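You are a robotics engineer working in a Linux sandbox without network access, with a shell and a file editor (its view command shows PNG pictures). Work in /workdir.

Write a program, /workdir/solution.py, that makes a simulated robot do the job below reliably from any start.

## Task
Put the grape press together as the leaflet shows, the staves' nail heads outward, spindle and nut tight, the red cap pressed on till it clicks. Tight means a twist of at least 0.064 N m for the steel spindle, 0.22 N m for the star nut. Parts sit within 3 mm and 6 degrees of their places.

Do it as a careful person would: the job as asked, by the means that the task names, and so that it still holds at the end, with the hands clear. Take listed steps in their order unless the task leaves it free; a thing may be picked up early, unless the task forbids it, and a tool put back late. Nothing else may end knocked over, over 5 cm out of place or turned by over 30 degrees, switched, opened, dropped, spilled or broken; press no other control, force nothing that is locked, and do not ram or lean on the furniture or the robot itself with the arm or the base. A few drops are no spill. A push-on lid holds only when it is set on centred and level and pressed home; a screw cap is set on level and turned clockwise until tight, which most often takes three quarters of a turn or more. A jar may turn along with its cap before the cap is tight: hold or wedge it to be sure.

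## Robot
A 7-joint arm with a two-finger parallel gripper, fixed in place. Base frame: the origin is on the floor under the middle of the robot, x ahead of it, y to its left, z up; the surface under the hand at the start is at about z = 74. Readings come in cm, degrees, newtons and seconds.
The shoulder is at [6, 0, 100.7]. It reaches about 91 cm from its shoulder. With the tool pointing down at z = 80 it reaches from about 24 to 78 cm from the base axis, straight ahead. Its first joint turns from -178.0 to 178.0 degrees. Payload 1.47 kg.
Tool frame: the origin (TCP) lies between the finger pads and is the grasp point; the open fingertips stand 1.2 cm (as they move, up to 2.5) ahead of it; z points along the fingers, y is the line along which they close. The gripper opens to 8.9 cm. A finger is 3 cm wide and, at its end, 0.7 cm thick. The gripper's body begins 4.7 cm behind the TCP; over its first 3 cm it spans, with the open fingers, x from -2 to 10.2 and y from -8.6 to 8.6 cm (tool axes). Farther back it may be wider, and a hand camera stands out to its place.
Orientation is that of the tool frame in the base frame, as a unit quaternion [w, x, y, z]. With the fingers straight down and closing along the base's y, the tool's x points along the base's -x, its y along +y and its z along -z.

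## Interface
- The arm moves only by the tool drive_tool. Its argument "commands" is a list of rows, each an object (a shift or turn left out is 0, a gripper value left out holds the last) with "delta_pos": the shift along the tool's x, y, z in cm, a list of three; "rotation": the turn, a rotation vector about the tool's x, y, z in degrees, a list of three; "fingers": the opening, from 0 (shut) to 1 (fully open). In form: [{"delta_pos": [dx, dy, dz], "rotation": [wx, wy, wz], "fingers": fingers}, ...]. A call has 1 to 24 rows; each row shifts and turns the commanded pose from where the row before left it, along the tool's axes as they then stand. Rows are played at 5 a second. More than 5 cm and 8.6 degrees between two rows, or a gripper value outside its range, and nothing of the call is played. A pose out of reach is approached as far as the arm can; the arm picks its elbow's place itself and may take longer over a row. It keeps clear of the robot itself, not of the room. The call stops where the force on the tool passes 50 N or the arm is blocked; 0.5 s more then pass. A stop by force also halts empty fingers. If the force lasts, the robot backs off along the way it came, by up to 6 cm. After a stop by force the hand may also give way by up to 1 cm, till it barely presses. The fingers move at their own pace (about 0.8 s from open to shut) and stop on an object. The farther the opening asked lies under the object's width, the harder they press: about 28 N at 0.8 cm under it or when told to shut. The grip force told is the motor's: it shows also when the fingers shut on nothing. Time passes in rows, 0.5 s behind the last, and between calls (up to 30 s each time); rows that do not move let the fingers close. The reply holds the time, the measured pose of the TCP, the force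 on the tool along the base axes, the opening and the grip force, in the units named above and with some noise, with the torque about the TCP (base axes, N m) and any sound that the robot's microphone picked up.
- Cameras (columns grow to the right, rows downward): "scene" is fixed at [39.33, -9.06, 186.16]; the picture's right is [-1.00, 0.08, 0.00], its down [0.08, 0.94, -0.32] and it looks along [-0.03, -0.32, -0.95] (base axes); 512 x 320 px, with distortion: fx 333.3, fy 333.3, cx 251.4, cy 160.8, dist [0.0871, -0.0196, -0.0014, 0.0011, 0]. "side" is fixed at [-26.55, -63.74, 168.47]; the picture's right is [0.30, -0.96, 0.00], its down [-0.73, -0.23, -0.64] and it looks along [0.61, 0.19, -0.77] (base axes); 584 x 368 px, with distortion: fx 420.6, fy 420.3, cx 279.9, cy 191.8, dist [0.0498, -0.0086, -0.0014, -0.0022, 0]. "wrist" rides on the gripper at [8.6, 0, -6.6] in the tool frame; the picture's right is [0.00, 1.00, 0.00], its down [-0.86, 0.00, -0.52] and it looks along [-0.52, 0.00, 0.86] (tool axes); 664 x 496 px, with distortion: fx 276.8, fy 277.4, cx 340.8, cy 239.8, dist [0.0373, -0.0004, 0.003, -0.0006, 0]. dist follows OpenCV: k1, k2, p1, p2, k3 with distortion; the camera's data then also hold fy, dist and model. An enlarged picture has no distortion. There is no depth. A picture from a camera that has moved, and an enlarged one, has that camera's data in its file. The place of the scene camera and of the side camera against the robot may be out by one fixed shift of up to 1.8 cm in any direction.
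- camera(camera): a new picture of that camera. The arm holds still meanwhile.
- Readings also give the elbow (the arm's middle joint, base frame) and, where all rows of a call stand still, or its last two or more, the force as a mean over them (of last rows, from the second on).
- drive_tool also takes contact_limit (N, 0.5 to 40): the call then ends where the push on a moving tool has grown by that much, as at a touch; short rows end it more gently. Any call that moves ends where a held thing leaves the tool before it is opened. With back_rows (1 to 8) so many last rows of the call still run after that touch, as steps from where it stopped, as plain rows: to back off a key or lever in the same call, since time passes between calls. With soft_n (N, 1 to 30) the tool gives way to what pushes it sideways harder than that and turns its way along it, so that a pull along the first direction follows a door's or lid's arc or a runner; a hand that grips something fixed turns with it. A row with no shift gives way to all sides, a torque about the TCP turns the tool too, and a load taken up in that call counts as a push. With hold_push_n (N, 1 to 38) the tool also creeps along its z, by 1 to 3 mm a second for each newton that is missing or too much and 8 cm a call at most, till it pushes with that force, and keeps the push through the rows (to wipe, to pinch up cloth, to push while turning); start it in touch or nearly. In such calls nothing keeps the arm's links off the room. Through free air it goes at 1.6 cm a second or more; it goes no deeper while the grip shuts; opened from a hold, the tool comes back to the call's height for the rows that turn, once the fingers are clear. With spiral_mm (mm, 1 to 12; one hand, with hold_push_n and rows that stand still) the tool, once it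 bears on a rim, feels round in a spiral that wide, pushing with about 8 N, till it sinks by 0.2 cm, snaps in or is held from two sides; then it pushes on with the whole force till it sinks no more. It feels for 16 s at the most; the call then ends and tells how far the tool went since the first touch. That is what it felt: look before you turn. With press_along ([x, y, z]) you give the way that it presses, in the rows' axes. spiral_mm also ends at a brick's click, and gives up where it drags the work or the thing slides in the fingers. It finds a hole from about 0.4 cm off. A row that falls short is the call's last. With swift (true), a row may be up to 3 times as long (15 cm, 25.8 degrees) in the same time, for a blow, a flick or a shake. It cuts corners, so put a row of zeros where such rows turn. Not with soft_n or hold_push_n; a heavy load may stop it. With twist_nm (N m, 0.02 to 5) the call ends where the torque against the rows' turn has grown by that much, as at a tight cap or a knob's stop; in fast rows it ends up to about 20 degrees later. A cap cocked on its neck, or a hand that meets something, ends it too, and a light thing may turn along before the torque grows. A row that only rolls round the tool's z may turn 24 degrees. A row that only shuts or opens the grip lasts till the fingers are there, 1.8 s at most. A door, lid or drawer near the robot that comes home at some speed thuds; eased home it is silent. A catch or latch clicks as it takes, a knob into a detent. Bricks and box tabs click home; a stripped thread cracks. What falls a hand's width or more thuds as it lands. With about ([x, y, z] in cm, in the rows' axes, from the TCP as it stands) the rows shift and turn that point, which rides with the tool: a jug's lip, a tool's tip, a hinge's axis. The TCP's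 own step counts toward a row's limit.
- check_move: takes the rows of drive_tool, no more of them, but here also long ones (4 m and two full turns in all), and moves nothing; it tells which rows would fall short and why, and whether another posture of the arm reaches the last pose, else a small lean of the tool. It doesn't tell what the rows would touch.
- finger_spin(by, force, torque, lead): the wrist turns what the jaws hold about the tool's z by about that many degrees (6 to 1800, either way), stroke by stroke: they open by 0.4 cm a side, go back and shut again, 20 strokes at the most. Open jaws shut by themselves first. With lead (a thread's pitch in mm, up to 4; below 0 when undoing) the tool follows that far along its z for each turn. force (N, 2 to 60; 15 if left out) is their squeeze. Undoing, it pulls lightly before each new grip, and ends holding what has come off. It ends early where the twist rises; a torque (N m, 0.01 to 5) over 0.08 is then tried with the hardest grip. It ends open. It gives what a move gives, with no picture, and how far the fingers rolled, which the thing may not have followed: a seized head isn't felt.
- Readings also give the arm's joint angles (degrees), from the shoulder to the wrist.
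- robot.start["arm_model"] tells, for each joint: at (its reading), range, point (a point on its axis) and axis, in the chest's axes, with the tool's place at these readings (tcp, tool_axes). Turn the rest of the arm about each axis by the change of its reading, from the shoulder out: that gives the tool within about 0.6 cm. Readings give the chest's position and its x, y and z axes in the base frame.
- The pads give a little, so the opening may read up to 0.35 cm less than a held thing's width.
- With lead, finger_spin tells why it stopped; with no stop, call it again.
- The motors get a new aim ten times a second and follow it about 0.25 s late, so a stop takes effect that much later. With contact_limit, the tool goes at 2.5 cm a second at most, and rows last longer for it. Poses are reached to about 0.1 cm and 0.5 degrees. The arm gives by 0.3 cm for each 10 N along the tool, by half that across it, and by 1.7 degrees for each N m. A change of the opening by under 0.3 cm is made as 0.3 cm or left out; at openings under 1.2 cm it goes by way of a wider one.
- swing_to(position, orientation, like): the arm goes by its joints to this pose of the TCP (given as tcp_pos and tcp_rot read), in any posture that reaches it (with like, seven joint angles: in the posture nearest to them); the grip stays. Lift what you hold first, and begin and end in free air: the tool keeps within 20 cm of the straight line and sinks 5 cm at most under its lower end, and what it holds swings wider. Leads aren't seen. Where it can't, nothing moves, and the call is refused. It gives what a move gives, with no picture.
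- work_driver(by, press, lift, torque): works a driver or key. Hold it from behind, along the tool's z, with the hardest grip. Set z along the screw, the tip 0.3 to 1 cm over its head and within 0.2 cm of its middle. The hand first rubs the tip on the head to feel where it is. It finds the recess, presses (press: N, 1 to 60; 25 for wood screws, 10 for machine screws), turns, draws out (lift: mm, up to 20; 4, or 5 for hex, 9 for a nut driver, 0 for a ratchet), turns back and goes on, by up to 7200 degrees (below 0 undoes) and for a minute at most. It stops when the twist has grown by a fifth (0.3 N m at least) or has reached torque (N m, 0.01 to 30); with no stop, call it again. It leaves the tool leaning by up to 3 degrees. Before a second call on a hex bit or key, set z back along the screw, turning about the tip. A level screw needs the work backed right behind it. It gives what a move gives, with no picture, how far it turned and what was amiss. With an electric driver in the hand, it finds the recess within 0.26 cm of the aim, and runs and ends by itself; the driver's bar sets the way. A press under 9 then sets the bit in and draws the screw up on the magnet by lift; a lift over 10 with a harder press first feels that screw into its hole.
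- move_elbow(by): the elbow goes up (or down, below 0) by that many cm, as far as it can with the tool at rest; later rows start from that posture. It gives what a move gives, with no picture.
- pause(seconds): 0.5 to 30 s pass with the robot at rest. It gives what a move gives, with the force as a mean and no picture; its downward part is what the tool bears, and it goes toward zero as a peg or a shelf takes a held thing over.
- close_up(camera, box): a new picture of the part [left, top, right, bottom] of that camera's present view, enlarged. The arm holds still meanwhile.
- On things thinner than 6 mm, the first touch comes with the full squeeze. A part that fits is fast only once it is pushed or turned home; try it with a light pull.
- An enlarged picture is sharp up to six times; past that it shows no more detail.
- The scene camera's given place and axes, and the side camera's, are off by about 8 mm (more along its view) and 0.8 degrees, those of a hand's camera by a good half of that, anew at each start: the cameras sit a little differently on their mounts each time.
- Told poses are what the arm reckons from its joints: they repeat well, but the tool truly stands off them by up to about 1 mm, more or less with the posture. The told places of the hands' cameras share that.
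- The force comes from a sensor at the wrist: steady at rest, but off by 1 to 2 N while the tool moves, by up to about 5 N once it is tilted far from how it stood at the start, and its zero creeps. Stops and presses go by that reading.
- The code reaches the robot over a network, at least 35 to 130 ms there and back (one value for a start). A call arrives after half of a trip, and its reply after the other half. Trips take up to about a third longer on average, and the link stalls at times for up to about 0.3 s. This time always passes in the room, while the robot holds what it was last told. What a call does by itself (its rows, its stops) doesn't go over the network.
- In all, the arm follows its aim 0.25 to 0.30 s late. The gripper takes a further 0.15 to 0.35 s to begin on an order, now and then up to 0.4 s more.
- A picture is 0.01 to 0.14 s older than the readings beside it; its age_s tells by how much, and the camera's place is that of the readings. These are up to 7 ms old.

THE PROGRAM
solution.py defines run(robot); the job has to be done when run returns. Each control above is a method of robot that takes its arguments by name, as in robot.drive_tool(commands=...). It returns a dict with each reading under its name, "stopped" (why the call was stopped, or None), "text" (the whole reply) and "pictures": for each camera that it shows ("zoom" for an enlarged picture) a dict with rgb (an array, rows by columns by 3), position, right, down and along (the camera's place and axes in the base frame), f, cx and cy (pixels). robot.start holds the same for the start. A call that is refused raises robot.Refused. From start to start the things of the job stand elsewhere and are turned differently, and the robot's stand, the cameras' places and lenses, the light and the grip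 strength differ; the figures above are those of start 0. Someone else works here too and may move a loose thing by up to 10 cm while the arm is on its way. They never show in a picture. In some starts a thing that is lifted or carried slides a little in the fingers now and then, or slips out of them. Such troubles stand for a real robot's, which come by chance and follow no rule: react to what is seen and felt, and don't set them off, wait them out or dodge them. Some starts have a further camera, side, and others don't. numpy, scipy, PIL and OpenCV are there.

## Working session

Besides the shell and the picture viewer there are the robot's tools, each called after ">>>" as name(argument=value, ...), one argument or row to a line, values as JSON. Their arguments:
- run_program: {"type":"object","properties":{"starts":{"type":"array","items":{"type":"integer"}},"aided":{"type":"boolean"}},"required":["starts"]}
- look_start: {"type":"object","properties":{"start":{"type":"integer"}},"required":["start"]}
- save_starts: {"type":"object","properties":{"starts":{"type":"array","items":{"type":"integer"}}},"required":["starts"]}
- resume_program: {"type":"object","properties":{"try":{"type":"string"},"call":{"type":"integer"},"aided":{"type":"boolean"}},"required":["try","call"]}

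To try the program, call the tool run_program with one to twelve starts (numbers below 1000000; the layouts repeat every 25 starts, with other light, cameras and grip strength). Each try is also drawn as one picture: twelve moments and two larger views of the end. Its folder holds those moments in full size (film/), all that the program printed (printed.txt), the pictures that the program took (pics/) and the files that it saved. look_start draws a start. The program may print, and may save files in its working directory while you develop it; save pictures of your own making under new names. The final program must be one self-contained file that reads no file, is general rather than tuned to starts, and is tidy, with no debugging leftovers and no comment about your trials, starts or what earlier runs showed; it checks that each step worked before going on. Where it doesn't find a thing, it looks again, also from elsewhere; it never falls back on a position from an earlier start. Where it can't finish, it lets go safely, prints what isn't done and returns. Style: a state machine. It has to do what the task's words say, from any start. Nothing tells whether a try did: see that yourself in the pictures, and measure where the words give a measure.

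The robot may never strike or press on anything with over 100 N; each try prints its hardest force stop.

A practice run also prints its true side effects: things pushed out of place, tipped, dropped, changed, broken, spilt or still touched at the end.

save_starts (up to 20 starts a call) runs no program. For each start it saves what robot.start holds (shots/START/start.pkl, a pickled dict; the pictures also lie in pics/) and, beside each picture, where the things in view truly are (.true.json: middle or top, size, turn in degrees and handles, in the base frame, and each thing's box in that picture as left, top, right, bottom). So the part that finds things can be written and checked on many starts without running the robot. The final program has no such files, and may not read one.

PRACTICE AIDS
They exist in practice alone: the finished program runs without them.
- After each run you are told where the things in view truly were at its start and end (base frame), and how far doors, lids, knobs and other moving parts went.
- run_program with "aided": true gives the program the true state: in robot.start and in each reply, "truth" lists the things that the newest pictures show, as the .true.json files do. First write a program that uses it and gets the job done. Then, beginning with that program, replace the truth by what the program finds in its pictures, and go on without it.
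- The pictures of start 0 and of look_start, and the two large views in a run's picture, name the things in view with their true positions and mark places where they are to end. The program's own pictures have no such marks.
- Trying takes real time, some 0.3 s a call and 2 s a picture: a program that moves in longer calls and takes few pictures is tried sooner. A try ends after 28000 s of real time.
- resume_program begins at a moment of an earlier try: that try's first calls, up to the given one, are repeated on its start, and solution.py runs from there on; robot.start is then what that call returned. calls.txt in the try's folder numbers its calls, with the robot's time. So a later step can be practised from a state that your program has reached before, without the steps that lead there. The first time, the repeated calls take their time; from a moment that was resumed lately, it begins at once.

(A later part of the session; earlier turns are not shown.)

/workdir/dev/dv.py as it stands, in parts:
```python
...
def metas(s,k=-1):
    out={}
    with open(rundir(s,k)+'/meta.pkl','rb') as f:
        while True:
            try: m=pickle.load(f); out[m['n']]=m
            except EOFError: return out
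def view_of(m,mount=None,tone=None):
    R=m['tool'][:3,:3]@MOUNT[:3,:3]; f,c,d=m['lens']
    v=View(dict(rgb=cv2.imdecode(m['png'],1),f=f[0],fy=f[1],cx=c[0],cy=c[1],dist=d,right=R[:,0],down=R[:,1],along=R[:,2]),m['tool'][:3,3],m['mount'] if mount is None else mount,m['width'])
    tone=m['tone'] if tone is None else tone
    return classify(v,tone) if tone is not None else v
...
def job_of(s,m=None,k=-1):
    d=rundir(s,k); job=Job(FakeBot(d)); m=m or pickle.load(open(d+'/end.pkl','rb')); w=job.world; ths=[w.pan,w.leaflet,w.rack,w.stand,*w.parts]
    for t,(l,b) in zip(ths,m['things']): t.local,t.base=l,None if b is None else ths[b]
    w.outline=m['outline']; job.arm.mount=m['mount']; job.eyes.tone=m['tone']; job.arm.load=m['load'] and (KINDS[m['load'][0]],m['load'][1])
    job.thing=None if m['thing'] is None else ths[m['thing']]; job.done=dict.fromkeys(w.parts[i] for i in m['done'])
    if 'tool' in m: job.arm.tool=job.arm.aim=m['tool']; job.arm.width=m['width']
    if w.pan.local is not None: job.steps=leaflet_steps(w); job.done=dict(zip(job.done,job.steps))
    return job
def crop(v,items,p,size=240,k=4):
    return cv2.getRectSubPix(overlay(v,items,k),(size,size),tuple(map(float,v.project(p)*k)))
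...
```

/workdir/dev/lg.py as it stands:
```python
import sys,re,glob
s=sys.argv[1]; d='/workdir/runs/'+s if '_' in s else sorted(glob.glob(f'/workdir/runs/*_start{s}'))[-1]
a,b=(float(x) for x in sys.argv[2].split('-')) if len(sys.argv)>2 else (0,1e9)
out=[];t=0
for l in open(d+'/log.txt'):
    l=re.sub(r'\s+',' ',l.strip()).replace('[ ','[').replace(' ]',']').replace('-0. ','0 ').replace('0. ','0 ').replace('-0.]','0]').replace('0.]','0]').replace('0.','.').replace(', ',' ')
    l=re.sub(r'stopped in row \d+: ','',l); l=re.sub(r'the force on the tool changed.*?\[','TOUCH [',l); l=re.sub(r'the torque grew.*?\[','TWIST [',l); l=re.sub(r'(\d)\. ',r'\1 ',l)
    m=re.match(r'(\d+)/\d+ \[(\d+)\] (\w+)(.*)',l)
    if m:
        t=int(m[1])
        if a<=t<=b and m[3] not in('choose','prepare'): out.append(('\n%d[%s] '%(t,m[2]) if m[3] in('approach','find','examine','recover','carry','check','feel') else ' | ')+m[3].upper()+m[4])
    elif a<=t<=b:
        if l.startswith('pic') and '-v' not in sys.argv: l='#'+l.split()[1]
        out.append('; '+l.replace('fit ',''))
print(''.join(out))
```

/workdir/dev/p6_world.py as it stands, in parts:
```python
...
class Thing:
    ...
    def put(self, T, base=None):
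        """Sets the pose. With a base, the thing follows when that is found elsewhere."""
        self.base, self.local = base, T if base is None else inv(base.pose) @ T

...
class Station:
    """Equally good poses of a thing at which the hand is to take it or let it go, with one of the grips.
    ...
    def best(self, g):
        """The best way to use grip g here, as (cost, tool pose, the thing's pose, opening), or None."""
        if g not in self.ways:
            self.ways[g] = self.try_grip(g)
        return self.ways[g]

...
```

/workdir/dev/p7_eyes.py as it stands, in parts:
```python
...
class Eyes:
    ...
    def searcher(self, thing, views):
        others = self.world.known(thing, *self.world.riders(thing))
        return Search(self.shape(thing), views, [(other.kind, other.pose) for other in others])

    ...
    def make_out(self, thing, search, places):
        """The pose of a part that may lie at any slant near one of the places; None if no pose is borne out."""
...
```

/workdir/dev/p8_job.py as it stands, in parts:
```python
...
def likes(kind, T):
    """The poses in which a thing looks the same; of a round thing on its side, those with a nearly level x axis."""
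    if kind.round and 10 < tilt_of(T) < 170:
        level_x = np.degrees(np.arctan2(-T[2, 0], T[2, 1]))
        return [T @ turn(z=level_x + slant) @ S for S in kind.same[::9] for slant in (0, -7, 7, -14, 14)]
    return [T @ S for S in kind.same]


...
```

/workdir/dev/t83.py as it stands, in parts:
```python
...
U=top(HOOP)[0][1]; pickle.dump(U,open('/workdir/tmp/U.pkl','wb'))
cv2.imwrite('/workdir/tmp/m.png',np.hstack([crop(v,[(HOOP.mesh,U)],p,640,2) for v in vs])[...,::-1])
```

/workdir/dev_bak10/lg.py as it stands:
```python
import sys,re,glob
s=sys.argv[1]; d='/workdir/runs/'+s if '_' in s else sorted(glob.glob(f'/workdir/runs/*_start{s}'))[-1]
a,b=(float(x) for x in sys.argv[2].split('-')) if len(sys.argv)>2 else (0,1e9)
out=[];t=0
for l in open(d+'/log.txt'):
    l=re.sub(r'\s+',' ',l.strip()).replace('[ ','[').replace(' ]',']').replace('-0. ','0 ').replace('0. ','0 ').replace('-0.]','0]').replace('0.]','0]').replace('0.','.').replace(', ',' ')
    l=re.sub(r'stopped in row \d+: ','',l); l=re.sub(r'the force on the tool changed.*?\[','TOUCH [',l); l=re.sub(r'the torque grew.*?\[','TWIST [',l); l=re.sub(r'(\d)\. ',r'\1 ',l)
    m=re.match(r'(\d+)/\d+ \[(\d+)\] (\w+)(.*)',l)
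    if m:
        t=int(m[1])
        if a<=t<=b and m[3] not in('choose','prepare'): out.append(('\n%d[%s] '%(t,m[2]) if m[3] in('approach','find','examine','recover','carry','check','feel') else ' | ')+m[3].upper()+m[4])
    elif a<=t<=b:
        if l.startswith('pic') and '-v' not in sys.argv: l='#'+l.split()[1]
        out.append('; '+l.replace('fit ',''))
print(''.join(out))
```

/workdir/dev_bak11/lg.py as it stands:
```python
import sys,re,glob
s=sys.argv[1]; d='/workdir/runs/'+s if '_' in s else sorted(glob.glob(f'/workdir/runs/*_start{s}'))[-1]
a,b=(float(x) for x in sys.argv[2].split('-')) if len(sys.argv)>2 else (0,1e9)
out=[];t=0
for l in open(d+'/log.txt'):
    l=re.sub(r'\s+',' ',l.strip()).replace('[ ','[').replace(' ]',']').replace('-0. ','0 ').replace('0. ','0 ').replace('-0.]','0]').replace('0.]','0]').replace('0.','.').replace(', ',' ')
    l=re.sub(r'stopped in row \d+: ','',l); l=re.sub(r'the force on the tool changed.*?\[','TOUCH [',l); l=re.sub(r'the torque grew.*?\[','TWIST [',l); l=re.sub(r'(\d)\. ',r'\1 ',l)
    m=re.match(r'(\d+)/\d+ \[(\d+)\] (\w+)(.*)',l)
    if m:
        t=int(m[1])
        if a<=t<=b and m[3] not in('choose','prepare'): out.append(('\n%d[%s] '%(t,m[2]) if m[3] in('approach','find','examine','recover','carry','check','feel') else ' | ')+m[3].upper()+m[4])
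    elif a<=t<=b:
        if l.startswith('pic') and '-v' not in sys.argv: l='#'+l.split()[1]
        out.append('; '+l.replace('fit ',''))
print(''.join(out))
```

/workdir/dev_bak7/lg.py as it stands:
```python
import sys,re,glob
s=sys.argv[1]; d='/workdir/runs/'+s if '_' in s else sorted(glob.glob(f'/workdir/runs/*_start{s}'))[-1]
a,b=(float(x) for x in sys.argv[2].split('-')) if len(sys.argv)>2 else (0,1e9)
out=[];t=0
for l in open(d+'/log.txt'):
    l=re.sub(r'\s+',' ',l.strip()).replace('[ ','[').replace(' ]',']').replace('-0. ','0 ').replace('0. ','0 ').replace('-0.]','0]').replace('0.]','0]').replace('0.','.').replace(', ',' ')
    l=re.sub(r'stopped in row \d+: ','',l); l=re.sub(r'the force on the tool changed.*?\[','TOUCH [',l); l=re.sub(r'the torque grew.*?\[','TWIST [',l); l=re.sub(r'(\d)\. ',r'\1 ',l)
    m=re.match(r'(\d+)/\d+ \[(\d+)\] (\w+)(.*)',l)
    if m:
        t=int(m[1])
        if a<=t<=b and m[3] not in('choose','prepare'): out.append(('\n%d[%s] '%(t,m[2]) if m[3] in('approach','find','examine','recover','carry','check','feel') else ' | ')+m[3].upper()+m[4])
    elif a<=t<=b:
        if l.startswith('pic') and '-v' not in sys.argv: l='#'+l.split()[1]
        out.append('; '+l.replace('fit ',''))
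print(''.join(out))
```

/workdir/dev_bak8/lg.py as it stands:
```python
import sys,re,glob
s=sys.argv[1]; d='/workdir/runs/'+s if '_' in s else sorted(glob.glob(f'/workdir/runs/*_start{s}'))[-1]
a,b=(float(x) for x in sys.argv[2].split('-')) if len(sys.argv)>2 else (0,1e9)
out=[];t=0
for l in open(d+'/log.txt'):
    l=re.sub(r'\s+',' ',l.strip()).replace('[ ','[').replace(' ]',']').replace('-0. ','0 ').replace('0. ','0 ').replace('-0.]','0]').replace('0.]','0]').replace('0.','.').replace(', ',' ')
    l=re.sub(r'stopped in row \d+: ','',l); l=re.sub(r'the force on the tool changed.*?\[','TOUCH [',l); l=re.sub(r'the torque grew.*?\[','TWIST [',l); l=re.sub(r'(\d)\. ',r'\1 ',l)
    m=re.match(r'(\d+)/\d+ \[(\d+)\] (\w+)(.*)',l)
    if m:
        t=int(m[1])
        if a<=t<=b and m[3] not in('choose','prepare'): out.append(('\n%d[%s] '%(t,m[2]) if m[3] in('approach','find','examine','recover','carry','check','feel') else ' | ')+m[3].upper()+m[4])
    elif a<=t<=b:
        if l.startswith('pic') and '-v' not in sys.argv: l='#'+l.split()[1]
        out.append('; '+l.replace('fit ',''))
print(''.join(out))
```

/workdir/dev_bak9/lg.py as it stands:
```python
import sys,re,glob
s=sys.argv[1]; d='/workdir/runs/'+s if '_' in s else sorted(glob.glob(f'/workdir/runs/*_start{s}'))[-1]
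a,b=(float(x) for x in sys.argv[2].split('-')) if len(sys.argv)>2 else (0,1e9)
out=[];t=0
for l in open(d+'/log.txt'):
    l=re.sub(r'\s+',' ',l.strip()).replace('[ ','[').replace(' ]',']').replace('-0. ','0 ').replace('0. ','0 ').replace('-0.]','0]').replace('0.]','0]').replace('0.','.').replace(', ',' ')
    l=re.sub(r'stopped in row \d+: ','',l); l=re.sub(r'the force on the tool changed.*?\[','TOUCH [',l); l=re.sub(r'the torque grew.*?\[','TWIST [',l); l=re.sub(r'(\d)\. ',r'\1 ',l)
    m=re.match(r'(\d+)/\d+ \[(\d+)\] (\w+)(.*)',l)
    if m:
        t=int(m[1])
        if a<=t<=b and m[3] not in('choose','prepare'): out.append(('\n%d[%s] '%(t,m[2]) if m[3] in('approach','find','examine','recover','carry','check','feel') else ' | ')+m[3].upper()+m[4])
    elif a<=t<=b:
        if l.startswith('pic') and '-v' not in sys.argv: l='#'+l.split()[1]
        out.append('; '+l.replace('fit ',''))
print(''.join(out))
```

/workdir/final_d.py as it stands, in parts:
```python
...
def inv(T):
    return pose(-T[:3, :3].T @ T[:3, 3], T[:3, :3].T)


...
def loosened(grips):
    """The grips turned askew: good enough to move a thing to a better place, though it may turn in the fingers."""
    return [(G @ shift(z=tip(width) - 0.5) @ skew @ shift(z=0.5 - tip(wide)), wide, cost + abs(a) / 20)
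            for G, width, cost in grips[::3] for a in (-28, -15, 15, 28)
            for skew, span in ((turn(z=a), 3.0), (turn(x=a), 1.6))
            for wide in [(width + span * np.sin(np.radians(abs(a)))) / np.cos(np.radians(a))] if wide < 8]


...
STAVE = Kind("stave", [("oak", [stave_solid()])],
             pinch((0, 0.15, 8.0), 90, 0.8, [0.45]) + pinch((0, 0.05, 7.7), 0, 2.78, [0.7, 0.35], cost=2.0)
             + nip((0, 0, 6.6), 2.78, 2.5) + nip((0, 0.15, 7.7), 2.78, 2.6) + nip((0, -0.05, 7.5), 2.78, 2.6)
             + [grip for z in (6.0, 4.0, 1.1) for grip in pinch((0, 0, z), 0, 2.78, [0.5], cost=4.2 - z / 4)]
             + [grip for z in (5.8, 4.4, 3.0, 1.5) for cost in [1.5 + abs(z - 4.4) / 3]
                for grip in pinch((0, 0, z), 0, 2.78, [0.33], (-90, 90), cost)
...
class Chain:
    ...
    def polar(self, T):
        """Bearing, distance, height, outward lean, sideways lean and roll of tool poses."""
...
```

>>> resume_program(
  try="050_start345",
  call=319,
)

```text
start 345: the program ran to its end; ended at 1752 s after 550 calls; force stops 0; side effects: none; picture: runs/056_start345/film.png
truly, at the start (base frame, cm): press pan middle [49.8, 42.0, 78.3], turned -50.0 degrees; oak stave middle [14.4, 50.6, 79.2], turned -41.0 degrees; oak stave middle [17.7, 54.4, 79.2], turned -41.0 degrees; oak stave middle [21.0, 58.2, 79.2], turned -41.0 degrees; oak stave middle [24.2, 61.9, 79.2], turned -41.0 degrees; oak stave middle [27.5, 65.7, 79.2], turned -41.0 degrees; oak stave middle [18.2, 47.3, 79.2], turned -41.0 degrees; oak stave middle [21.5, 51.1, 79.2], turned -41.0 degrees; oak stave middle [24.7, 54.9, 79.2], turned -41.0 degrees; oak stave middle [28.0, 58.7, 79.2], turned -41.0 degrees; oak stave middle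 [31.3, 62.5, 79.2], turned -41.0 degrees; drain grid middle [71.0, 27.5, 75.7], turned -58.0 degrees; iron hoop middle [27.6, 32.1, 74.7], turned 160.0 degrees; pressing board middle [56.6, 16.7, 78.0], turned -56.0 degrees; pressing board middle [82.1, 17.5, 78.0], turned -22.0 degrees; thrust plate middle [43.2, 18.0, 74.5], turned 155.0 degrees
truly, at the end (base frame, cm): press pan middle [49.8, 42.0, 78.3], turned -50.0 degrees; oak stave middle [48.0, 51.4, 85.4], turned 166.0 degrees; oak stave middle [44.5, 51.1, 85.4], turned -158.0 degrees; oak stave middle [41.7, 48.8, 85.4], turned -122.0 degrees; oak stave middle [40.9, 45.3, 85.4], turned -86.0 degrees; oak stave middle [43.3, 42.4, 84.3], turned -45.0 degrees; oak stave middle [51.1, 49.5, 85.4], turned 130.0 degrees; oak stave middle [52.4, 46.2, 85.4], turned 94.0 degrees; oak stave middle [51.6, 42.7, 85.4], turned 58.0 degrees; oak stave middle [48.9, 40.4, 85.4], turned 23.0 degrees; oak stave middle [45.3, 40.1, 85.4], turned -14.0 degrees; drain grid middle [46.6, 45.8, 82.7], turned -47.0 degrees; iron hoop middle [27.6, 32.1, 74.7], turned 160.0 degrees; pressing board middle [56.6, 16.7, 78.0], turned -56.0 degrees; pressing board middle [82.1, 17.5, 78.0], turned -22.0 degrees; thrust plate middle [43.2, 18.0, 74.5], turned 155.0 degrees
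Trouble in 'examine': the arm fell short of its aim
Not done: stave, hoop, pressing board, pressing board, thrust plate, star nut, cap, cup, spout
done 11 t 1751.8 real 1195
```

```bash
cd /workdir/dev && python lg.py 056_start345 0-2200 | cut -c1-420 | tail -40
```

```text
1007[11] FIND; #56; #57; stave r.70 s.75 [-.05 .05 0] [0 0 -.7]; stave r.70 s.59 [-.07 .07 0] [0 0 -.8]; stave r.70 s.57 [.17 -.25 0] [0 0 -.6]; stave r.70 s.57 [.06 -.21 0] [0 0 -.6]; stave r.70 s.64 [.22 -.21 0] [0 0 -1.2]; stave r.70 s.75 [-.08 .01 0] [0 0 -.7]; stave r.70 s.64 [.1 -.17 0] [0 0 -1.2] | NEXT_STEP
1028[11] EXAMINE; #58; #59; #60; rack+ r.25 s.86 [.01 -.02 -.02] [0 0 0]; spout r.70 s.86 [-.27 .15 .01] [0 0 -1.5]; colour .51; colour .00; out stave .75 [26 6.6 76.5] [-.99 -.08 -.08] .72 [26 6.5 77.5] [-1 -.06 .01] | NEXT_STEP
1042[11] FIND; #61; #62; stave r.70 s.78 [-.06 .02 0] [0 0 -.7]; stave r.70 s.78 [-.16 .03 0] [0 0 -.7]; stave r.70 s.72 [-.02 0 0] [0 0 -.7]; stave r.70 s.58 [.01 -.13 0] [0 0 -.5]; stave r.70 s.58 [.25 -.28 0] [0 0 -.5]; stave r.70 s.72 [-.09 -.01 0] [0 0 -.7]; stave r.70 s.65 [.06 -.09 0] [0 0 -1.2] | NEXT_STEP
1064[11] EXAMINE; #63; #64; #65; rack+ r.25 s.85 [0 .02 -.03] [0 0 0]; spout r.70 s.85 [-.23 .17 .01] [0 0 -1.5]; colour .52; colour .00; out stave .69 [26.7 59.9 77.6] [-1 -.06 .01] .67 [29 64.5 77.5] [-.99 -.14 .01] | NEXT_STEP
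1078[11] FIND; #66; #67; stave r.70 s.78 [-.2 .13 0] [0 0 -.7]; stave r.70 s.59 [.21 -.19 0] [0 0 -.6]; stave r.70 s.68 [.09 -.14 0] [0 0 -1.3]; stave r.70 s.74 [-.23 .1 0] [0 0 -.7]; stave r.70 s.67 [.31 -.26 0] [0 0 -.8]; stave r.70 s.69 [.06 0 0] [0 0 -.8]; stave r.70 s.62 [0 -.07 0] [0 0 -.9] | NEXT_STEP
1101[11] EXAMINE; #68; #69; #70; rack+ r.25 s.85 [-.01 -.03 -.02] [0 0 0]; spout r.70 s.84 [-.24 .18 .01] [0 0 -1.3]; colour .52; colour .00; out stave .70 [26.7 59.9 77.6] [-1 -.06 0] .68 [26.3 6.2 77.6] [1 -.06 .01] | NEXT_STEP
1116[11] FIND; #71; #72; stave r.70 s.71 [-.06 .02 0] [0 0 -.8]; stave r.70 s.64 [-.13 .09 0] [0 0 -.8]; stave r.70 s.62 [.2 -.26 0] [0 0 -.6]; stave r.70 s.68 [.03 -.04 0] [0 0 -1.3]; stave r.70 s.70 [.25 -.21 0] [0 0 -1.3]; stave r.70 s.71 [-.11 .03 0] [0 0 -.8]; stave r.70 s.61 [.03 .04 0] [0 0 -.7] | NEXT_STEP
1138[11] EXAMINE; #73; #74; #75; rack+ r.25 s.85 [.01 0 -.02] [0 0 0]; spout r.70 s.85 [-.24 .16 .01] [0 0 -1.4]; colour .52; colour .00; out stave .72 [23 56.9 77.2] [-.92 -.39 .02] .70 [26.3 6.2 77.6] [-1 -.06 -.01] | NEXT_STEP
1153[11] FIND; #76; #77; stave r.70 s.78 [-.01 .03 0] [0 0 -.7]; stave r.70 s.74 [-.04 0 0] [0 0 -.7]; stave r.70 s.78 [-.31 .21 0] [0 0 -.7]; stave r.70 s.67 [.25 -.22 0] [0 0 -1.3]; stave r.70 s.58 [.21 -.26 0] [0 0 -.6]; stave r.70 s.67 [-.04 -.05 0] [0 0 -1.3]; stave r.70 s.61 [.05 -.01 0] [0 0 -.9] | NEXT_STEP
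1174[11] EXAMINE; #78; #79; #80; rack+ r.25 s.85 [-.01 .01 -.03] [0 0 0]; spout r.70 s.86 [-.24 .17 .01] [0 0 -1.3]; colour .52; colour .00; out stave .70 [26 6.5 77.5] [-1 -.06 0] .70 [26.2 6.8 77.3] [.93 -.36 -.01] | NEXT_STEP
1190[11] FIND; #81; #82; stave r.70 s.76 [-.2 .11 0] [0 0 -.8]; stave r.70 s.72 [-.05 .02 0] [0 0 -.7]; stave r.70 s.59 [.14 -.22 0] [0 0 -.7]; stave r.70 s.67 [.06 -.14 0] [0 0 -1.3]; stave r.70 s.71 [-.23 .08 0] [0 0 -.8]; stave r.70 s.67 [.19 -.18 0] [0 0 -1.3]; stave r.70 s.69 [.02 -.01 0] [0 0 -.8] | NEXT_STEP
1210[11] EXAMINE; #83; #84; #85; rack+ r.25 s.86 [0 .01 -.02] [0 0 0]; spout r.70 s.85 [-.25 .17 .01] [0 0 -1.4]; colour .52; colour .00; out stave .72 [26.7 59.9 77.5] [-1 -.07 .01] .71 [27.1 60 77.4] [-.93 -.36 .06] | NEXT_STEP
1225[11] FIND; #86; #87; stave r.70 s.76 [-.12 .04 0] [0 0 -.7]; stave r.70 s.71 [-.1 0 0] [0 0 -.8]; stave r.70 s.76 [-.33 .21 0] [0 0 -.7]; stave r.70 s.58 [-.03 -.13 0] [0 0 -.6]; stave r.70 s.65 [-.01 -.08 0] [0 0 -1.3]; stave r.70 s.65 [.19 -.08 0] [0 0 -1.3]; stave r.70 s.71 [.11 -.13 0] [0 0 -.7] | NEXT_STEP
1246[11] EXAMINE; #88; #89; #90; rack+ r.25 s.85 [0 -.01 -.03] [0 0 0]; spout r.70 s.85 [-.23 .17 .01] [0 0 -1.4]; colour .51; colour .00; out stave .76 [26.2 6.4 76.8] [-1 -.09 -.04] .70 [26 6.5 77.6] [-1 -.06 .01] | NEXT_STEP
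1260[11] FIND; #91; #92; stave r.70 s.62 [-.16 .15 0] [0 0 -.6]; stave r.70 s.72 [-.26 .17 0] [0 0 -.7]; stave r.70 s.71 [.01 -.05 0] [0 0 -.7]; stave r.70 s.72 [-.28 .14 0] [0 0 -.7]; stave r.70 s.64 [.04 -.11 0] [0 0 -1.3]; stave r.70 s.71 [-.05 -.02 0] [0 0 -.8]; stave r.70 s.71 [0 .01 0] [0 0 -.8] | NEXT_STEP
1281[11] EXAMINE; #93; #94; #95; rack+ r.25 s.87 [-.01 0 -.02] [0 0 0]; spout r.70 s.86 [-.23 .18 .01] [0 0 -1.4]; colour .53; colour .00; out stave .71 [25.9 6.6 77.3] [-.99 -.06 .09] .69 [26.7 59.9 77.6] [-1 -.06 -.01] | NEXT_STEP
1296[11] FIND; #96; #97; stave r.70 s.76 [-.22 .15 0] [0 0 -.4]; stave r.70 s.60 [-.14 .09 0] [0 0 -1.]; stave r.70 s.58 [.18 -.22 0] [0 0 -.6]; stave r.70 s.70 [.04 -.1 0] [0 0 -1.4]; stave r.70 s.72 [-.05 -.06 0] [0 0 -.8]; stave r.70 s.68 [.22 -.17 0] [0 0 -1.4]; stave r.70 s.61 [0 .05 0] [0 0 -.8] | NEXT_STEP
1318[11] EXAMINE; #98; #99; #100; rack+ r.25 s.85 [.01 -.01 -.02] [0 0 0]; spout r.70 s.84 [-.23 .17 .01] [0 0 -1.3]; colour .52; colour .00; out stave .73 [26.5 6.4 77.1] [-.94 -.34 -.03] .71 [26.8 6.2 77.2] [.94 -.34 0] | NEXT_STEP
1332[11] FIND; #101; #102; stave r.70 s.79 [-.1 .05 0] [0 0 -.7]; stave r.70 s.70 [-.13 .01 0] [0 0 -.7]; stave r.70 s.57 [.08 -.26 0] [0 0 -.6]; stave r.70 s.64 [.01 -.04 0] [0 0 -1.3]; stave r.70 s.65 [.3 -.22 0] [0 0 -1.3]; stave r.70 s.72 [-.13 .02 0] [0 0 -.7]; stave r.70 s.64 [-.08 .03 0] [0 0 -.7] | NEXT_STEP
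1354[11] EXAMINE; #103; #104; #105; rack+ r.25 s.85 [-.01 -.01 -.02] [0 0 0]; spout r.70 s.86 [-.26 .17 .01] [0 0 -1.4]; colour .52; colour .00; out stave .70 [25.8 6.5 76.7] [-.99 .02 .1] .69 [26.7 59.9 77.6] [-1 -.06 0] | NEXT_STEP
1368[11] FIND; #106; #107; stave r.70 s.79 [-.18 .12 0] [0 0 -.7]; stave r.70 s.72 [-.21 .09 0] [0 0 -.7]; stave r.70 s.65 [.1 -.14 0] [0 0 -1.3]; stave r.70 s.63 [-.11 .07 0] [0 0 -.7]; stave r.70 s.71 [.05 -.03 0] [0 0 -.8]; stave r.70 s.63 [.02 -.12 0] [0 0 -.8]; stave r.70 s.71 [.08 -.05 0] [0 0 -.8] | NEXT_STEP
1390[11] EXAMINE; #108; #109; #110; rack+ r.25 s.86 [0 .01 -.02] [0 0 0]; spout r.70 s.85 [-.22 .17 .01] [0 0 -1.4]; colour .52; colour .00; out stave .70 [26.7 59.9 77.6] [-1 -.06 .01] .69 [25.8 6.6 77.3] [-1 -.05 .09] | NEXT_STEP
1406[11] FIND; #111; #112; stave r.70 s.75 [-.25 .11 0] [0 0 -.6]; stave r.70 s.60 [-.05 .02 0] [0 0 -.6]; stave r.70 s.62 [.01 -.14 0] [0 0 -1.1]; stave r.70 s.62 [-.22 .1 0] [0 0 -1.1]; stave r.70 s.61 [-.06 .03 0] [0 0 -.6]; stave r.70 s.69 [0 .01 0] [0 0 -.7]; stave r.70 s.69 [.11 -.09 0] [0 0 -.7] | NEXT_STEP
1428[11] EXAMINE; #113; #114; #115; rack+ r.25 s.85 [.01 -.01 -.02] [0 0 0]; spout r.70 s.85 [-.23 .17 .01] [0 0 -1.3]; colour .53; colour .00; out stave .74 [26.2 6.4 76.6] [-1 -.09 .02] .71 [26.2 6.3 77.6] [-1 -.06 .01] | NEXT_STEP
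1443[11] FIND; #116; #117; stave r.70 s.76 [-.05 0 0] [0 0 -.7]; stave r.70 s.72 [-.06 -.01 0] [0 0 -.7]; stave r.70 s.76 [-.3 .13 0] [0 0 -.7]; stave r.70 s.58 [.17 -.3 0] [0 0 -.6]; stave r.70 s.68 [-.03 .05 0] [0 0 -1.3]; stave r.70 s.70 [.22 -.25 0] [0 0 -1.3]; stave r.70 s.69 [-.19 -.01 0] [0 0 -.6] | NEXT_STEP
1465[11] EXAMINE; #118; #119; #120; rack+ r.25 s.87 [-.02 0 -.03] [0 0 0]; spout r.70 s.86 [-.24 .16 .01] [0 0 -1.4]; colour .52; colour .00; out stave .71 [26.6 6.3 77.2] [-.94 -.34 0] .69 [26.7 59.9 77.6] [-1 -.06 .01] | NEXT_STEP
1480[11] FIND; #121; #122; stave r.70 s.84 [-.01 -.01 0] [0 0 -.9]; stave r.70 s.84 [-.18 .09 0] [0 0 -.8]; stave r.70 s.67 [.1 -.18 0] [0 0 -1.3]; stave r.70 s.75 [-.22 .06 0] [0 0 -.8]; stave r.70 s.59 [-.05 -.02 0] [0 0 -.9]; stave r.70 s.71 [-.1 .02 0] [0 0 -.8]; stave r.70 s.71 [.06 -.05 0] [0 0 -.8] | NEXT_STEP
1501[11] EXAMINE; #123; #124; #125; rack+ r.25 s.85 [0 0 -.02] [0 0 0]; spout r.70 s.85 [-.25 .17 .02] [0 0 -1.4]; colour .51; colour .00; out stave .71 [26.7 59.9 77.6] [-1 -.06 -.01] .70 [27 60 77.2] [-.93 -.35 .04] | NEXT_STEP
1516[11] FIND; #126; #127; stave r.70 s.75 [-.1 .04 0] [0 0 -.6]; stave r.70 s.71 [-.08 0 0] [0 0 -.7]; stave r.70 s.74 [-.13 .07 0] [0 0 -.6]; stave r.70 s.59 [.14 -.28 0] [0 0 -.5]; stave r.70 s.68 [-.01 -.04 0] [0 0 -1.2]; stave r.70 s.68 [.19 -.23 0] [0 0 -1.3]; stave r.70 s.64 [-.08 -.05 0] [0 0 -.9] | NEXT_STEP
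1538[11] EXAMINE; #128; #129; #130; rack+ r.25 s.85 [.02 0 -.01] [0 0 0]; spout r.70 s.84 [-.24 .17 .02] [0 0 -1.6]; colour .51; colour .00; out stave .70 [26.6 59.9 77.5] [-1 -.06 0] .66 [26.3 6.2 77.5] [1 -.06 .01] | NEXT_STEP
1552[11] FIND; #131; #132; stave r.70 s.74 [-.02 -.05 0] [0 0 -.7]; stave r.70 s.76 [-.01 -.02 0] [0 0 -.8]; stave r.70 s.65 [-.06 .05 0] [0 0 -1.3]; stave r.70 s.62 [.03 -.05 0] [0 0 -.9]; stave r.70 s.69 [-.09 .02 0] [0 0 -.8]; stave r.70 s.61 [.03 -.01 0] [0 0 -.7]; stave r.70 s.71 [.21 -.13 0] [0 0 -.8] | NEXT_STEP
1575[11] EXAMINE; #133; #134; #135; rack+ r.25 s.86 [-.02 -.02 -.02] [0 0 0]; spout r.70 s.85 [-.24 .16 0] [0 0 -1.5]; colour .51; colour .00; out stave .74 [26.7 6.4 77.4] [.93 -.36 .04] .71 [26.5 6.5 77.4] [-.93 -.36 -.04] | NEXT_STEP
1591[11] FIND; #136; #137; stave r.70 s.76 [-.26 .13 0] [0 0 -.7]; stave r.70 s.62 [-.19 .11 0] [0 0 -.8]; stave r.70 s.71 [-.18 .07 0] [0 0 -.7]; stave r.70 s.57 [.09 -.21 0] [0 0 -.6]; stave r.70 s.62 [.03 -.15 0] [0 0 -1.1]; stave r.70 s.71 [-.28 .1 0] [0 0 -.7]; stave r.70 s.62 [.14 -.17 0] [0 0 -1.1] | NEXT_STEP
1613[11] EXAMINE; #138; #139; #140; rack+ r.25 s.85 [.03 .01 -.01] [0 0 0]; spout r.70 s.80 [-.24 .17 .02] [0 0 -1.4]; colour .53; colour .00; out stave .73 [26.1 6.3 76.4] [-1 0 .01] .71 [26 6.5 77.6] [-1 -.07 .01] | NEXT_STEP
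1628[11] FIND; #141; #142; stave r.70 s.75 [-.08 .09 0] [0 0 -.8]; stave r.70 s.76 [-.09 .04 0] [0 0 -.7]; stave r.70 s.74 [-.11 .06 0] [0 0 -.7]; stave r.70 s.67 [.04 -.08 0] [0 0 -1.3]; stave r.70 s.69 [.01 -.06 0] [0 0 -.8]; stave r.70 s.69 [.16 -.11 0] [0 0 -.8]; stave r.70 s.58 [-.06 -.02 0] [0 0 -.9] | NEXT_STEP
1650[11] EXAMINE; #143; #144; #145; rack+ r.25 s.85 [0 .01 -.03] [0 0 0]; spout r.70 s.85 [-.22 .16 .01] [0 0 -1.4]; colour .51; colour .00; out stave .71 [26.1 6.4 77.5] [-1 -.06 0] .71 [27 60 77.2] [-.93 -.37 -.09] | NEXT_STEP
1666[11] FIND; #146; #147; stave r.70 s.76 [-.17 .1 0] [0 0 -.6]; stave r.70 s.76 [-.13 .13 0] [0 0 -.6]; stave r.70 s.72 [-.16 .1 0] [0 0 -.7]; stave r.70 s.58 [.23 -.21 0] [0 0 -.5]; stave r.70 s.72 [-.21 .07 0] [0 0 -.7]; stave r.70 s.68 [.11 -.17 0] [0 0 -1.2]; stave r.70 s.69 [-.06 -.01 0] [0 0 -.8] | NEXT_STEP
1687[11] EXAMINE; #148; #149; #150; rack+ r.25 s.85 [0 0 -.03] [0 0 0]; spout r.70 s.86 [-.21 .15 .01] [0 0 -1.5]; colour .51; colour .00; out stave .74 [27 60 77.2] [-.94 -.34 .01] .72 [26.8 6.3 77.4] [.93 -.35 .05] | NEXT_STEP
1702[11] FIND; #151; #152; stave r.70 s.75 [-.05 .01 0] [0 0 -.6]; stave r.70 s.65 [.03 -.06 0] [0 0 -1.3]; stave r.70 s.60 [.09 -.12 0] [0 0 -.9]; stave r.70 s.64 [-.05 -.05 0] [0 0 -.9]; stave r.70 s.61 [-.01 .07 0] [0 0 -.7]; stave r.70 s.69 [-.01 -.04 0] [0 0 -.7]; stave r.70 s.71 [.15 -.12 0] [0 0 -.7] | NEXT_STEP
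1723[11] EXAMINE; #153; #154; #155; rack+ r.25 s.85 [-.01 0 -.03] [0 0 0]; spout r.70 s.87 [-.22 .17 .01] [0 0 -1.4]; colour .51; colour .00; out stave .74 [26.3 6.3 77.6] [-1 -.05 -.04] .73 [25.6 6.8 77.3] [1 -.06 -.07] | LET_GO | PARK | REPORT
```

```bash
cd /workdir/dev && python lg.py 056_start345 0-1010 | cut -c1-620 | head -30
```

```text
 | NEXT_STEP
570[11] FIND; #1; #2; stave r.70 s.43 [-.27 -.04 0] [0 0 -.6]; stave r.70 s.38 [-.17 -.07 0] [0 0 -3.2]; stave r.70 s.38 [.05 .27 0] [0 0 -3.]; stave r.70 s.58 [.27 .14 0] [0 0 -3.9]; stave r.70 s.47 [-.14 -.04 0] [0 0 -1.3]; stave r.70 s.58 [.25 .13 0] [0 0 -3.5]; stave r.70 s.64 [-.12 .07 0] [0 0 1.8] | NEXT_STEP
579[11] EXAMINE; #3; #4; #5; pan+ r.25 s.70 [-.03 -.01 -.02] [0 0 0]; out stave 1.32 [43.3 42.2 84.3] [-.04 .87 -.49] 1.14 [43.5 42.4 84.5] [.05 .9 .43] | NEXT_STEP | DRAG [43.31 42.17 84.26] z [.59 .65 .49]; DRAG [49 54 86 40 0 1.] [-16 0 0] to [27.31 42.17 84.26]; stop TOUCH [41.07 4.58 86.49] F [-.1 -.9 1.0] M [-.06 .12 .04] w .0 | NEXT_STEP
647[11] EXAMINE; text t: 652.7 tcp_pos: [26.88 4.34 94.26] tcp_rot: [.019 .526 .845 .094] ft_force: [.6 .5 .9] moment: [-.11 .14 -.01] gripper_width: 8.88 grip_force: .1 joint angles: [13.0 7.8 103.7 105.2 101.5 -94.6 -175.4] elbow: [31.41 11.1 111.5] out of reach approached as far as the a; TROUBLE the arm fell short of its aim
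653[11] RECOVER; text t: 653.5 tcp_pos: [26.76 4.33 95.19] tcp_rot: [.022 .525 .845 .098] ft_force: [.7 .3 .6] moment: [-.07 .14 .0] gripper_width: 8.88 grip_force: .1 joint angles: [13.3 69.8 104.3 104.7 102.0 -95.2 -175.4] elbow: [31.22 11.2 111.99] out of reach approached as far as the ar | NEXT_STEP
659[11] FIND; #6; #7; stave r.70 s.58 [-.05 -.11 0] [0 0 .5]; stave r.70 s.51 [.04 -.04 0] [0 0 -.9]; stave r.70 s.62 [.05 -.03 0] [0 0 .1]; stave r.70 s.58 [-.07 -.14 0] [0 0 .3]; stave r.70 s.74 [.11 .04 0] [0 0 1.8]; stave r.70 s.45 [.16 -.25 0] [0 0 -3.1]; stave r.70 s.46 [.01 -.02 0] [0 0 -.1] | NEXT_STEP
670[11] EXAMINE; #8; #9; #10; rack+ r.25 s1.00 [-.01 -.01 -.03] [0 0 0]; hoop r.70 s.77 [-.08 .02 0] [.1 0 .1]; out stave .73 [19.5 52.9 77.4] [-1 0 0] .68 [19.5 52.9 77.4] [1 0 0] | NEXT_STEP
684[11] FIND; #11; #12; stave r.70 s.79 [-.07 .03 0] [0 0 -.7]; stave r.70 s.76 [-.03 .07 0] [0 0 -.9]; stave r.70 s.57 [.04 -.07 0] [0 0 -.9]; stave r.70 s.57 [-.01 -.06 0] [0 0 -.9]; stave r.70 s.73 [.05 -.03 0] [0 0 -.4]; stave r.70 s.57 [-.02 -.01 0] [0 0 -.9]; stave r.70 s.74 [.1 -.01 0] [0 0 -.7] | NEXT_STEP
707[11] EXAMINE; #13; #14; #15; rack+ r.25 s.86 [-.03 -.02 -.04] [0 0 0]; out stave .84 [30 63.1 77.7] [.99 -.12 0] .82 [29.9 63.1 77.7] [-.99 .12 0] | NEXT_STEP
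724[11] FIND; #16; #17; stave r.70 s.69 [.14 -.1 0] [0 0 -.7]; stave r.70 s.59 [-.1 .04 0] [0 0 -.8]; stave r.70 s.77 [.18 -.1 0] [0 0 -.8]; stave r.70 s.62 [-.07 .06 0] [0 0 -.5]; stave r.70 s.62 [-.06 .09 0] [0 0 -.5]; stave r.70 s.77 [.17 -.06 0] [0 0 -.8]; stave r.70 s.69 [.15 -.06 0] [0 0 -.6] | NEXT_STEP
745[11] EXAMINE; #18; #19; #20; rack+ r.25 s.85 [0 -.01 -.02] [0 0 0]; spout r.70 s.86 [-.23 .16 .02] [0 0 -1.4]; colour .51; colour .00; out stave .71 [25.7 6.7 77.5] [1 -.06 .01] .70 [26.1 6.4 77.5] [-1 -.06 0] | NEXT_STEP
762[11] FIND; #21; #22; stave r.70 s.74 [-.21 .07 0] [0 0 -.6]; stave r.70 s.61 [-.16 .13 0] [0 0 -.5]; stave r.70 s.60 [-.1 .04 0] [0 0 -.8]; stave r.70 s.61 [.21 -.25 0] [0 0 -.5]; stave r.70 s.68 [.01 0 0] [0 0 -1.2]; stave r.70 s.68 [.26 -.21 0] [0 0 -1.2]; stave r.70 s.60 [-.19 .09 0] [0 0 -.8] | NEXT_STEP
782[11] EXAMINE; #23; #24; #25; rack+ r.25 s.84 [0 .02 -.02] [0 0 0]; spout r.70 s.87 [-.2 .18 0] [0 0 -1.4]; colour .50; colour .00; out stave .72 [29.3 64.2 77.7] [.99 -.13 -.04] .69 [26.5 60 77.4] [-.99 -.06 .12] | NEXT_STEP
798[11] FIND; #26; #27; stave r.70 s.76 [-.23 .13 0] [0 0 -.7]; stave r.70 s.63 [-.2 .15 0] [0 0 -.6]; stave r.70 s.62 [-.23 .12 0] [0 0 -.7]; stave r.70 s.61 [-.15 .11 0] [0 0 -.7]; stave r.70 s.55 [.07 -.18 0] [0 0 -.6]; stave r.70 s.64 [.12 -.13 0] [0 0 -1.3]; stave r.70 s.69 [.06 -.03 0] [0 0 -.8] | NEXT_STEP
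818[11] EXAMINE; #28; #29; #30; rack+ r.25 s.85 [0 -.01 -.02] [0 0 0]; spout r.70 s.86 [-.23 .18 .01] [0 0 -1.3]; colour .51; colour .00; out stave .69 [26.7 59.9 77.5] [-1 -.06 .01] .66 [26.3 6.2 77.6] [1 -.06 .02] | NEXT_STEP
832[11] FIND; #31; #32; stave r.70 s.78 [-.17 .07 0] [0 0 -.7]; stave r.70 s.79 [-.18 .08 0] [0 0 -.7]; stave r.70 s.68 [-.15 .03 0] [0 0 -.8]; stave r.70 s.57 [.23 -.23 0] [0 0 -.6]; stave r.70 s.70 [.08 -.17 0] [0 0 -1.4]; stave r.70 s.59 [-.11 .09 0] [0 0 -.8]; stave r.70 s.70 [.27 -.18 0] [0 0 -1.4] | NEXT_STEP
853[11] EXAMINE; #33; #34; #35; rack+ r.25 s.85 [.02 -.02 0] [0 0 0]; spout r.70 s.75 [-.19 .16 .01] [0 0 -1.5]; colour .52; colour .00; out stave .71 [26.7 59.9 77.5] [-1 -.07 .01] .67 [26.4 6.1 77.5] [1 -.07 0] | NEXT_STEP
867[11] FIND; #36; #37; stave r.70 s.74 [-.08 .06 0] [0 0 -.7]; stave r.70 s.68 [.06 -.07 0] [0 0 -1.3]; stave r.70 s.72 [-.06 .01 0] [0 0 -.7]; stave r.70 s.59 [-.05 .01 0] [0 0 -.6]; stave r.70 s.69 [.15 -.13 0] [0 0 -.8]; stave r.70 s.69 [.19 -.11 0] [0 0 -.8]; stave r.70 s.64 [-.01 -.02 0] [0 0 -.9] | NEXT_STEP
888[11] EXAMINE; #38; #39; #40; rack+ r.25 s.86 [-.02 .02 -.03] [0 0 0]; spout r.70 s.85 [-.21 .17 .01] [0 0 -1.5]; colour .51; colour .00; out stave .70 [25.7 6.8 77.5] [1 -.07 .01] .70 [26 6.5 77.5] [-1 -.07 0] | NEXT_STEP
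902[11] FIND; #41; #42; stave r.70 s.78 [-.06 -.01 0] [0 0 -.8]; stave r.70 s.62 [-.19 .13 0] [0 0 -.8]; stave r.70 s.71 [-.03 -.06 0] [0 0 -.7]; stave r.70 s.58 [.2 -.34 0] [0 0 -.6]; stave r.70 s.64 [-.02 0 0] [0 0 -1.2]; stave r.70 s.67 [.24 -.29 0] [0 0 -1.2]; stave r.70 s.59 [.02 -.04 0] [0 0 -.8] | NEXT_STEP
922[11] EXAMINE; #43; #44; #45; rack+ r.25 s.87 [-.01 0 -.03] [0 0 0]; spout r.70 s.85 [-.23 .17 .01] [0 0 -1.5]; colour .51; colour .00; out stave .76 [27 60 77.1] [.92 -.36 .14] .71 [26.5 6.4 77.2] [-.94 -.35 .01] | NEXT_STEP
937[11] FIND; #46; #47; stave r.70 s.60 [-.19 .13 0] [0 0 -.7]; stave r.70 s.75 [-.21 .12 0] [0 0 -.7]; stave r.70 s.74 [-.08 0 0] [0 0 -.9]; stave r.70 s.59 [.08 -.19 0] [0 0 -.6]; stave r.70 s.61 [.12 -.14 0] [0 0 -1.2]; stave r.70 s.61 [-.01 -.1 0] [0 0 -1.2]; stave r.70 s.75 [-.35 .17 0] [0 0 -.7] | NEXT_STEP
957[11] EXAMINE; #48; #49; #50; rack+ r.25 s.86 [0 0 -.03] [0 0 0]; spout r.70 s.85 [-.23 .17 .01] [0 0 -1.3]; colour .52; colour .00; out stave .74 [26 6.7 77.] [.93 -.35 .12] .71 [29.3 64.2 77.7] [.99 -.14 -.05] | NEXT_STEP
971[11] FIND; #51; #52; stave r.70 s.74 [-.13 .08 0] [0 0 -.7]; stave r.70 s.62 [-.13 .14 0] [0 0 -.4]; stave r.70 s.72 [.06 -.1 0] [0 0 -.8]; stave r.70 s.58 [.16 -.22 0] [0 0 -.6]; stave r.70 s.58 [.11 -.07 0] [0 0 -.6]; stave r.70 s.65 [.15 -.19 0] [0 0 -1.2]; stave r.70 s.71 [-.17 .05 0] [0 0 -.8] | NEXT_STEP
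992[11] EXAMINE; #53; #54; #55; rack+ r.25 s.85 [-.01 0 -.02] [0 0 0]; spout r.70 s.85 [-.24 .18 .01] [0 0 -1.3]; colour .52; colour .00; out stave .71 [25.9 6.6 77.2] [-.99 -.06 .11] .70 [26.7 59.9 77.6] [-1 -.07 -.01] | NEXT_STEP
1007[11] FIND; #56; #57; stave r.70 s.75 [-.05 .05 0] [0 0 -.7]; stave r.70 s.59 [-.07 .07 0] [0 0 -.8]; stave r.70 s.57 [.17 -.25 0] [0 0 -.6]; stave r.70 s.57 [.06 -.21 0] [0 0 -.6]; stave r.70 s.64 [.22 -.21 0] [0 0 -1.2]; stave r.70 s.75 [-.08 .01 0] [0 0 -.7]; stave r.70 s.64 [.1 -.17 0] [0 0 -1.2]
```

```bash
cd /workdir/dev && cat > t86.py <<'E'
from dv import *
import time
run='056_start345'; ms=metas(run)
m=ms[5]; job=job_of(run,m); w=job.world; th=job.thing; p=th.middle
vs=[view_of(ms[n]) for n in (3,4,5)]
s=job.eyes.searcher(th,vs); U=job.eyes.make_out(th,s,[p]); pickle.dump(U,open('/workdir/tmp/U345.pkl','wb'))
th.put(U); print(inv(w.pan.pose)@U, th.middle)
cv2.imwrite('/workdir/tmp/m.png',np.hstack([crop(v,[(STAVE.mesh,U)],th.middle,640,3) for v in vs])[...,::-1])
for name,grips in (('std',STAVE.grips),('loose',loosened(STAVE.grips))):
    src=Station(w,th,likes(STAVE,U),grips); print(name,len(grips),np.isfinite(src.bounds).any(1).sum())
    for g,(G,wd,c) in enumerate(grips):
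        b=src.best(g)
        if b: print(g,round(c,1),round(b[0],1),round(wd,2),w.chain.polar(b[1]).round(),b[3],G[:3,3].round(1),G[:3,2].round(2))
E
python t86.py
```

```text
[[ 0.993 -0.02  -0.113  0.994]
 [ 0.108  0.486  0.867 -8.485]
 [ 0.038 -0.874  0.485  8.258]
 [ 0.     0.     0.     1.   ]] [43.314 42.168 84.272]
std 2152 192
loose 5744 696
```

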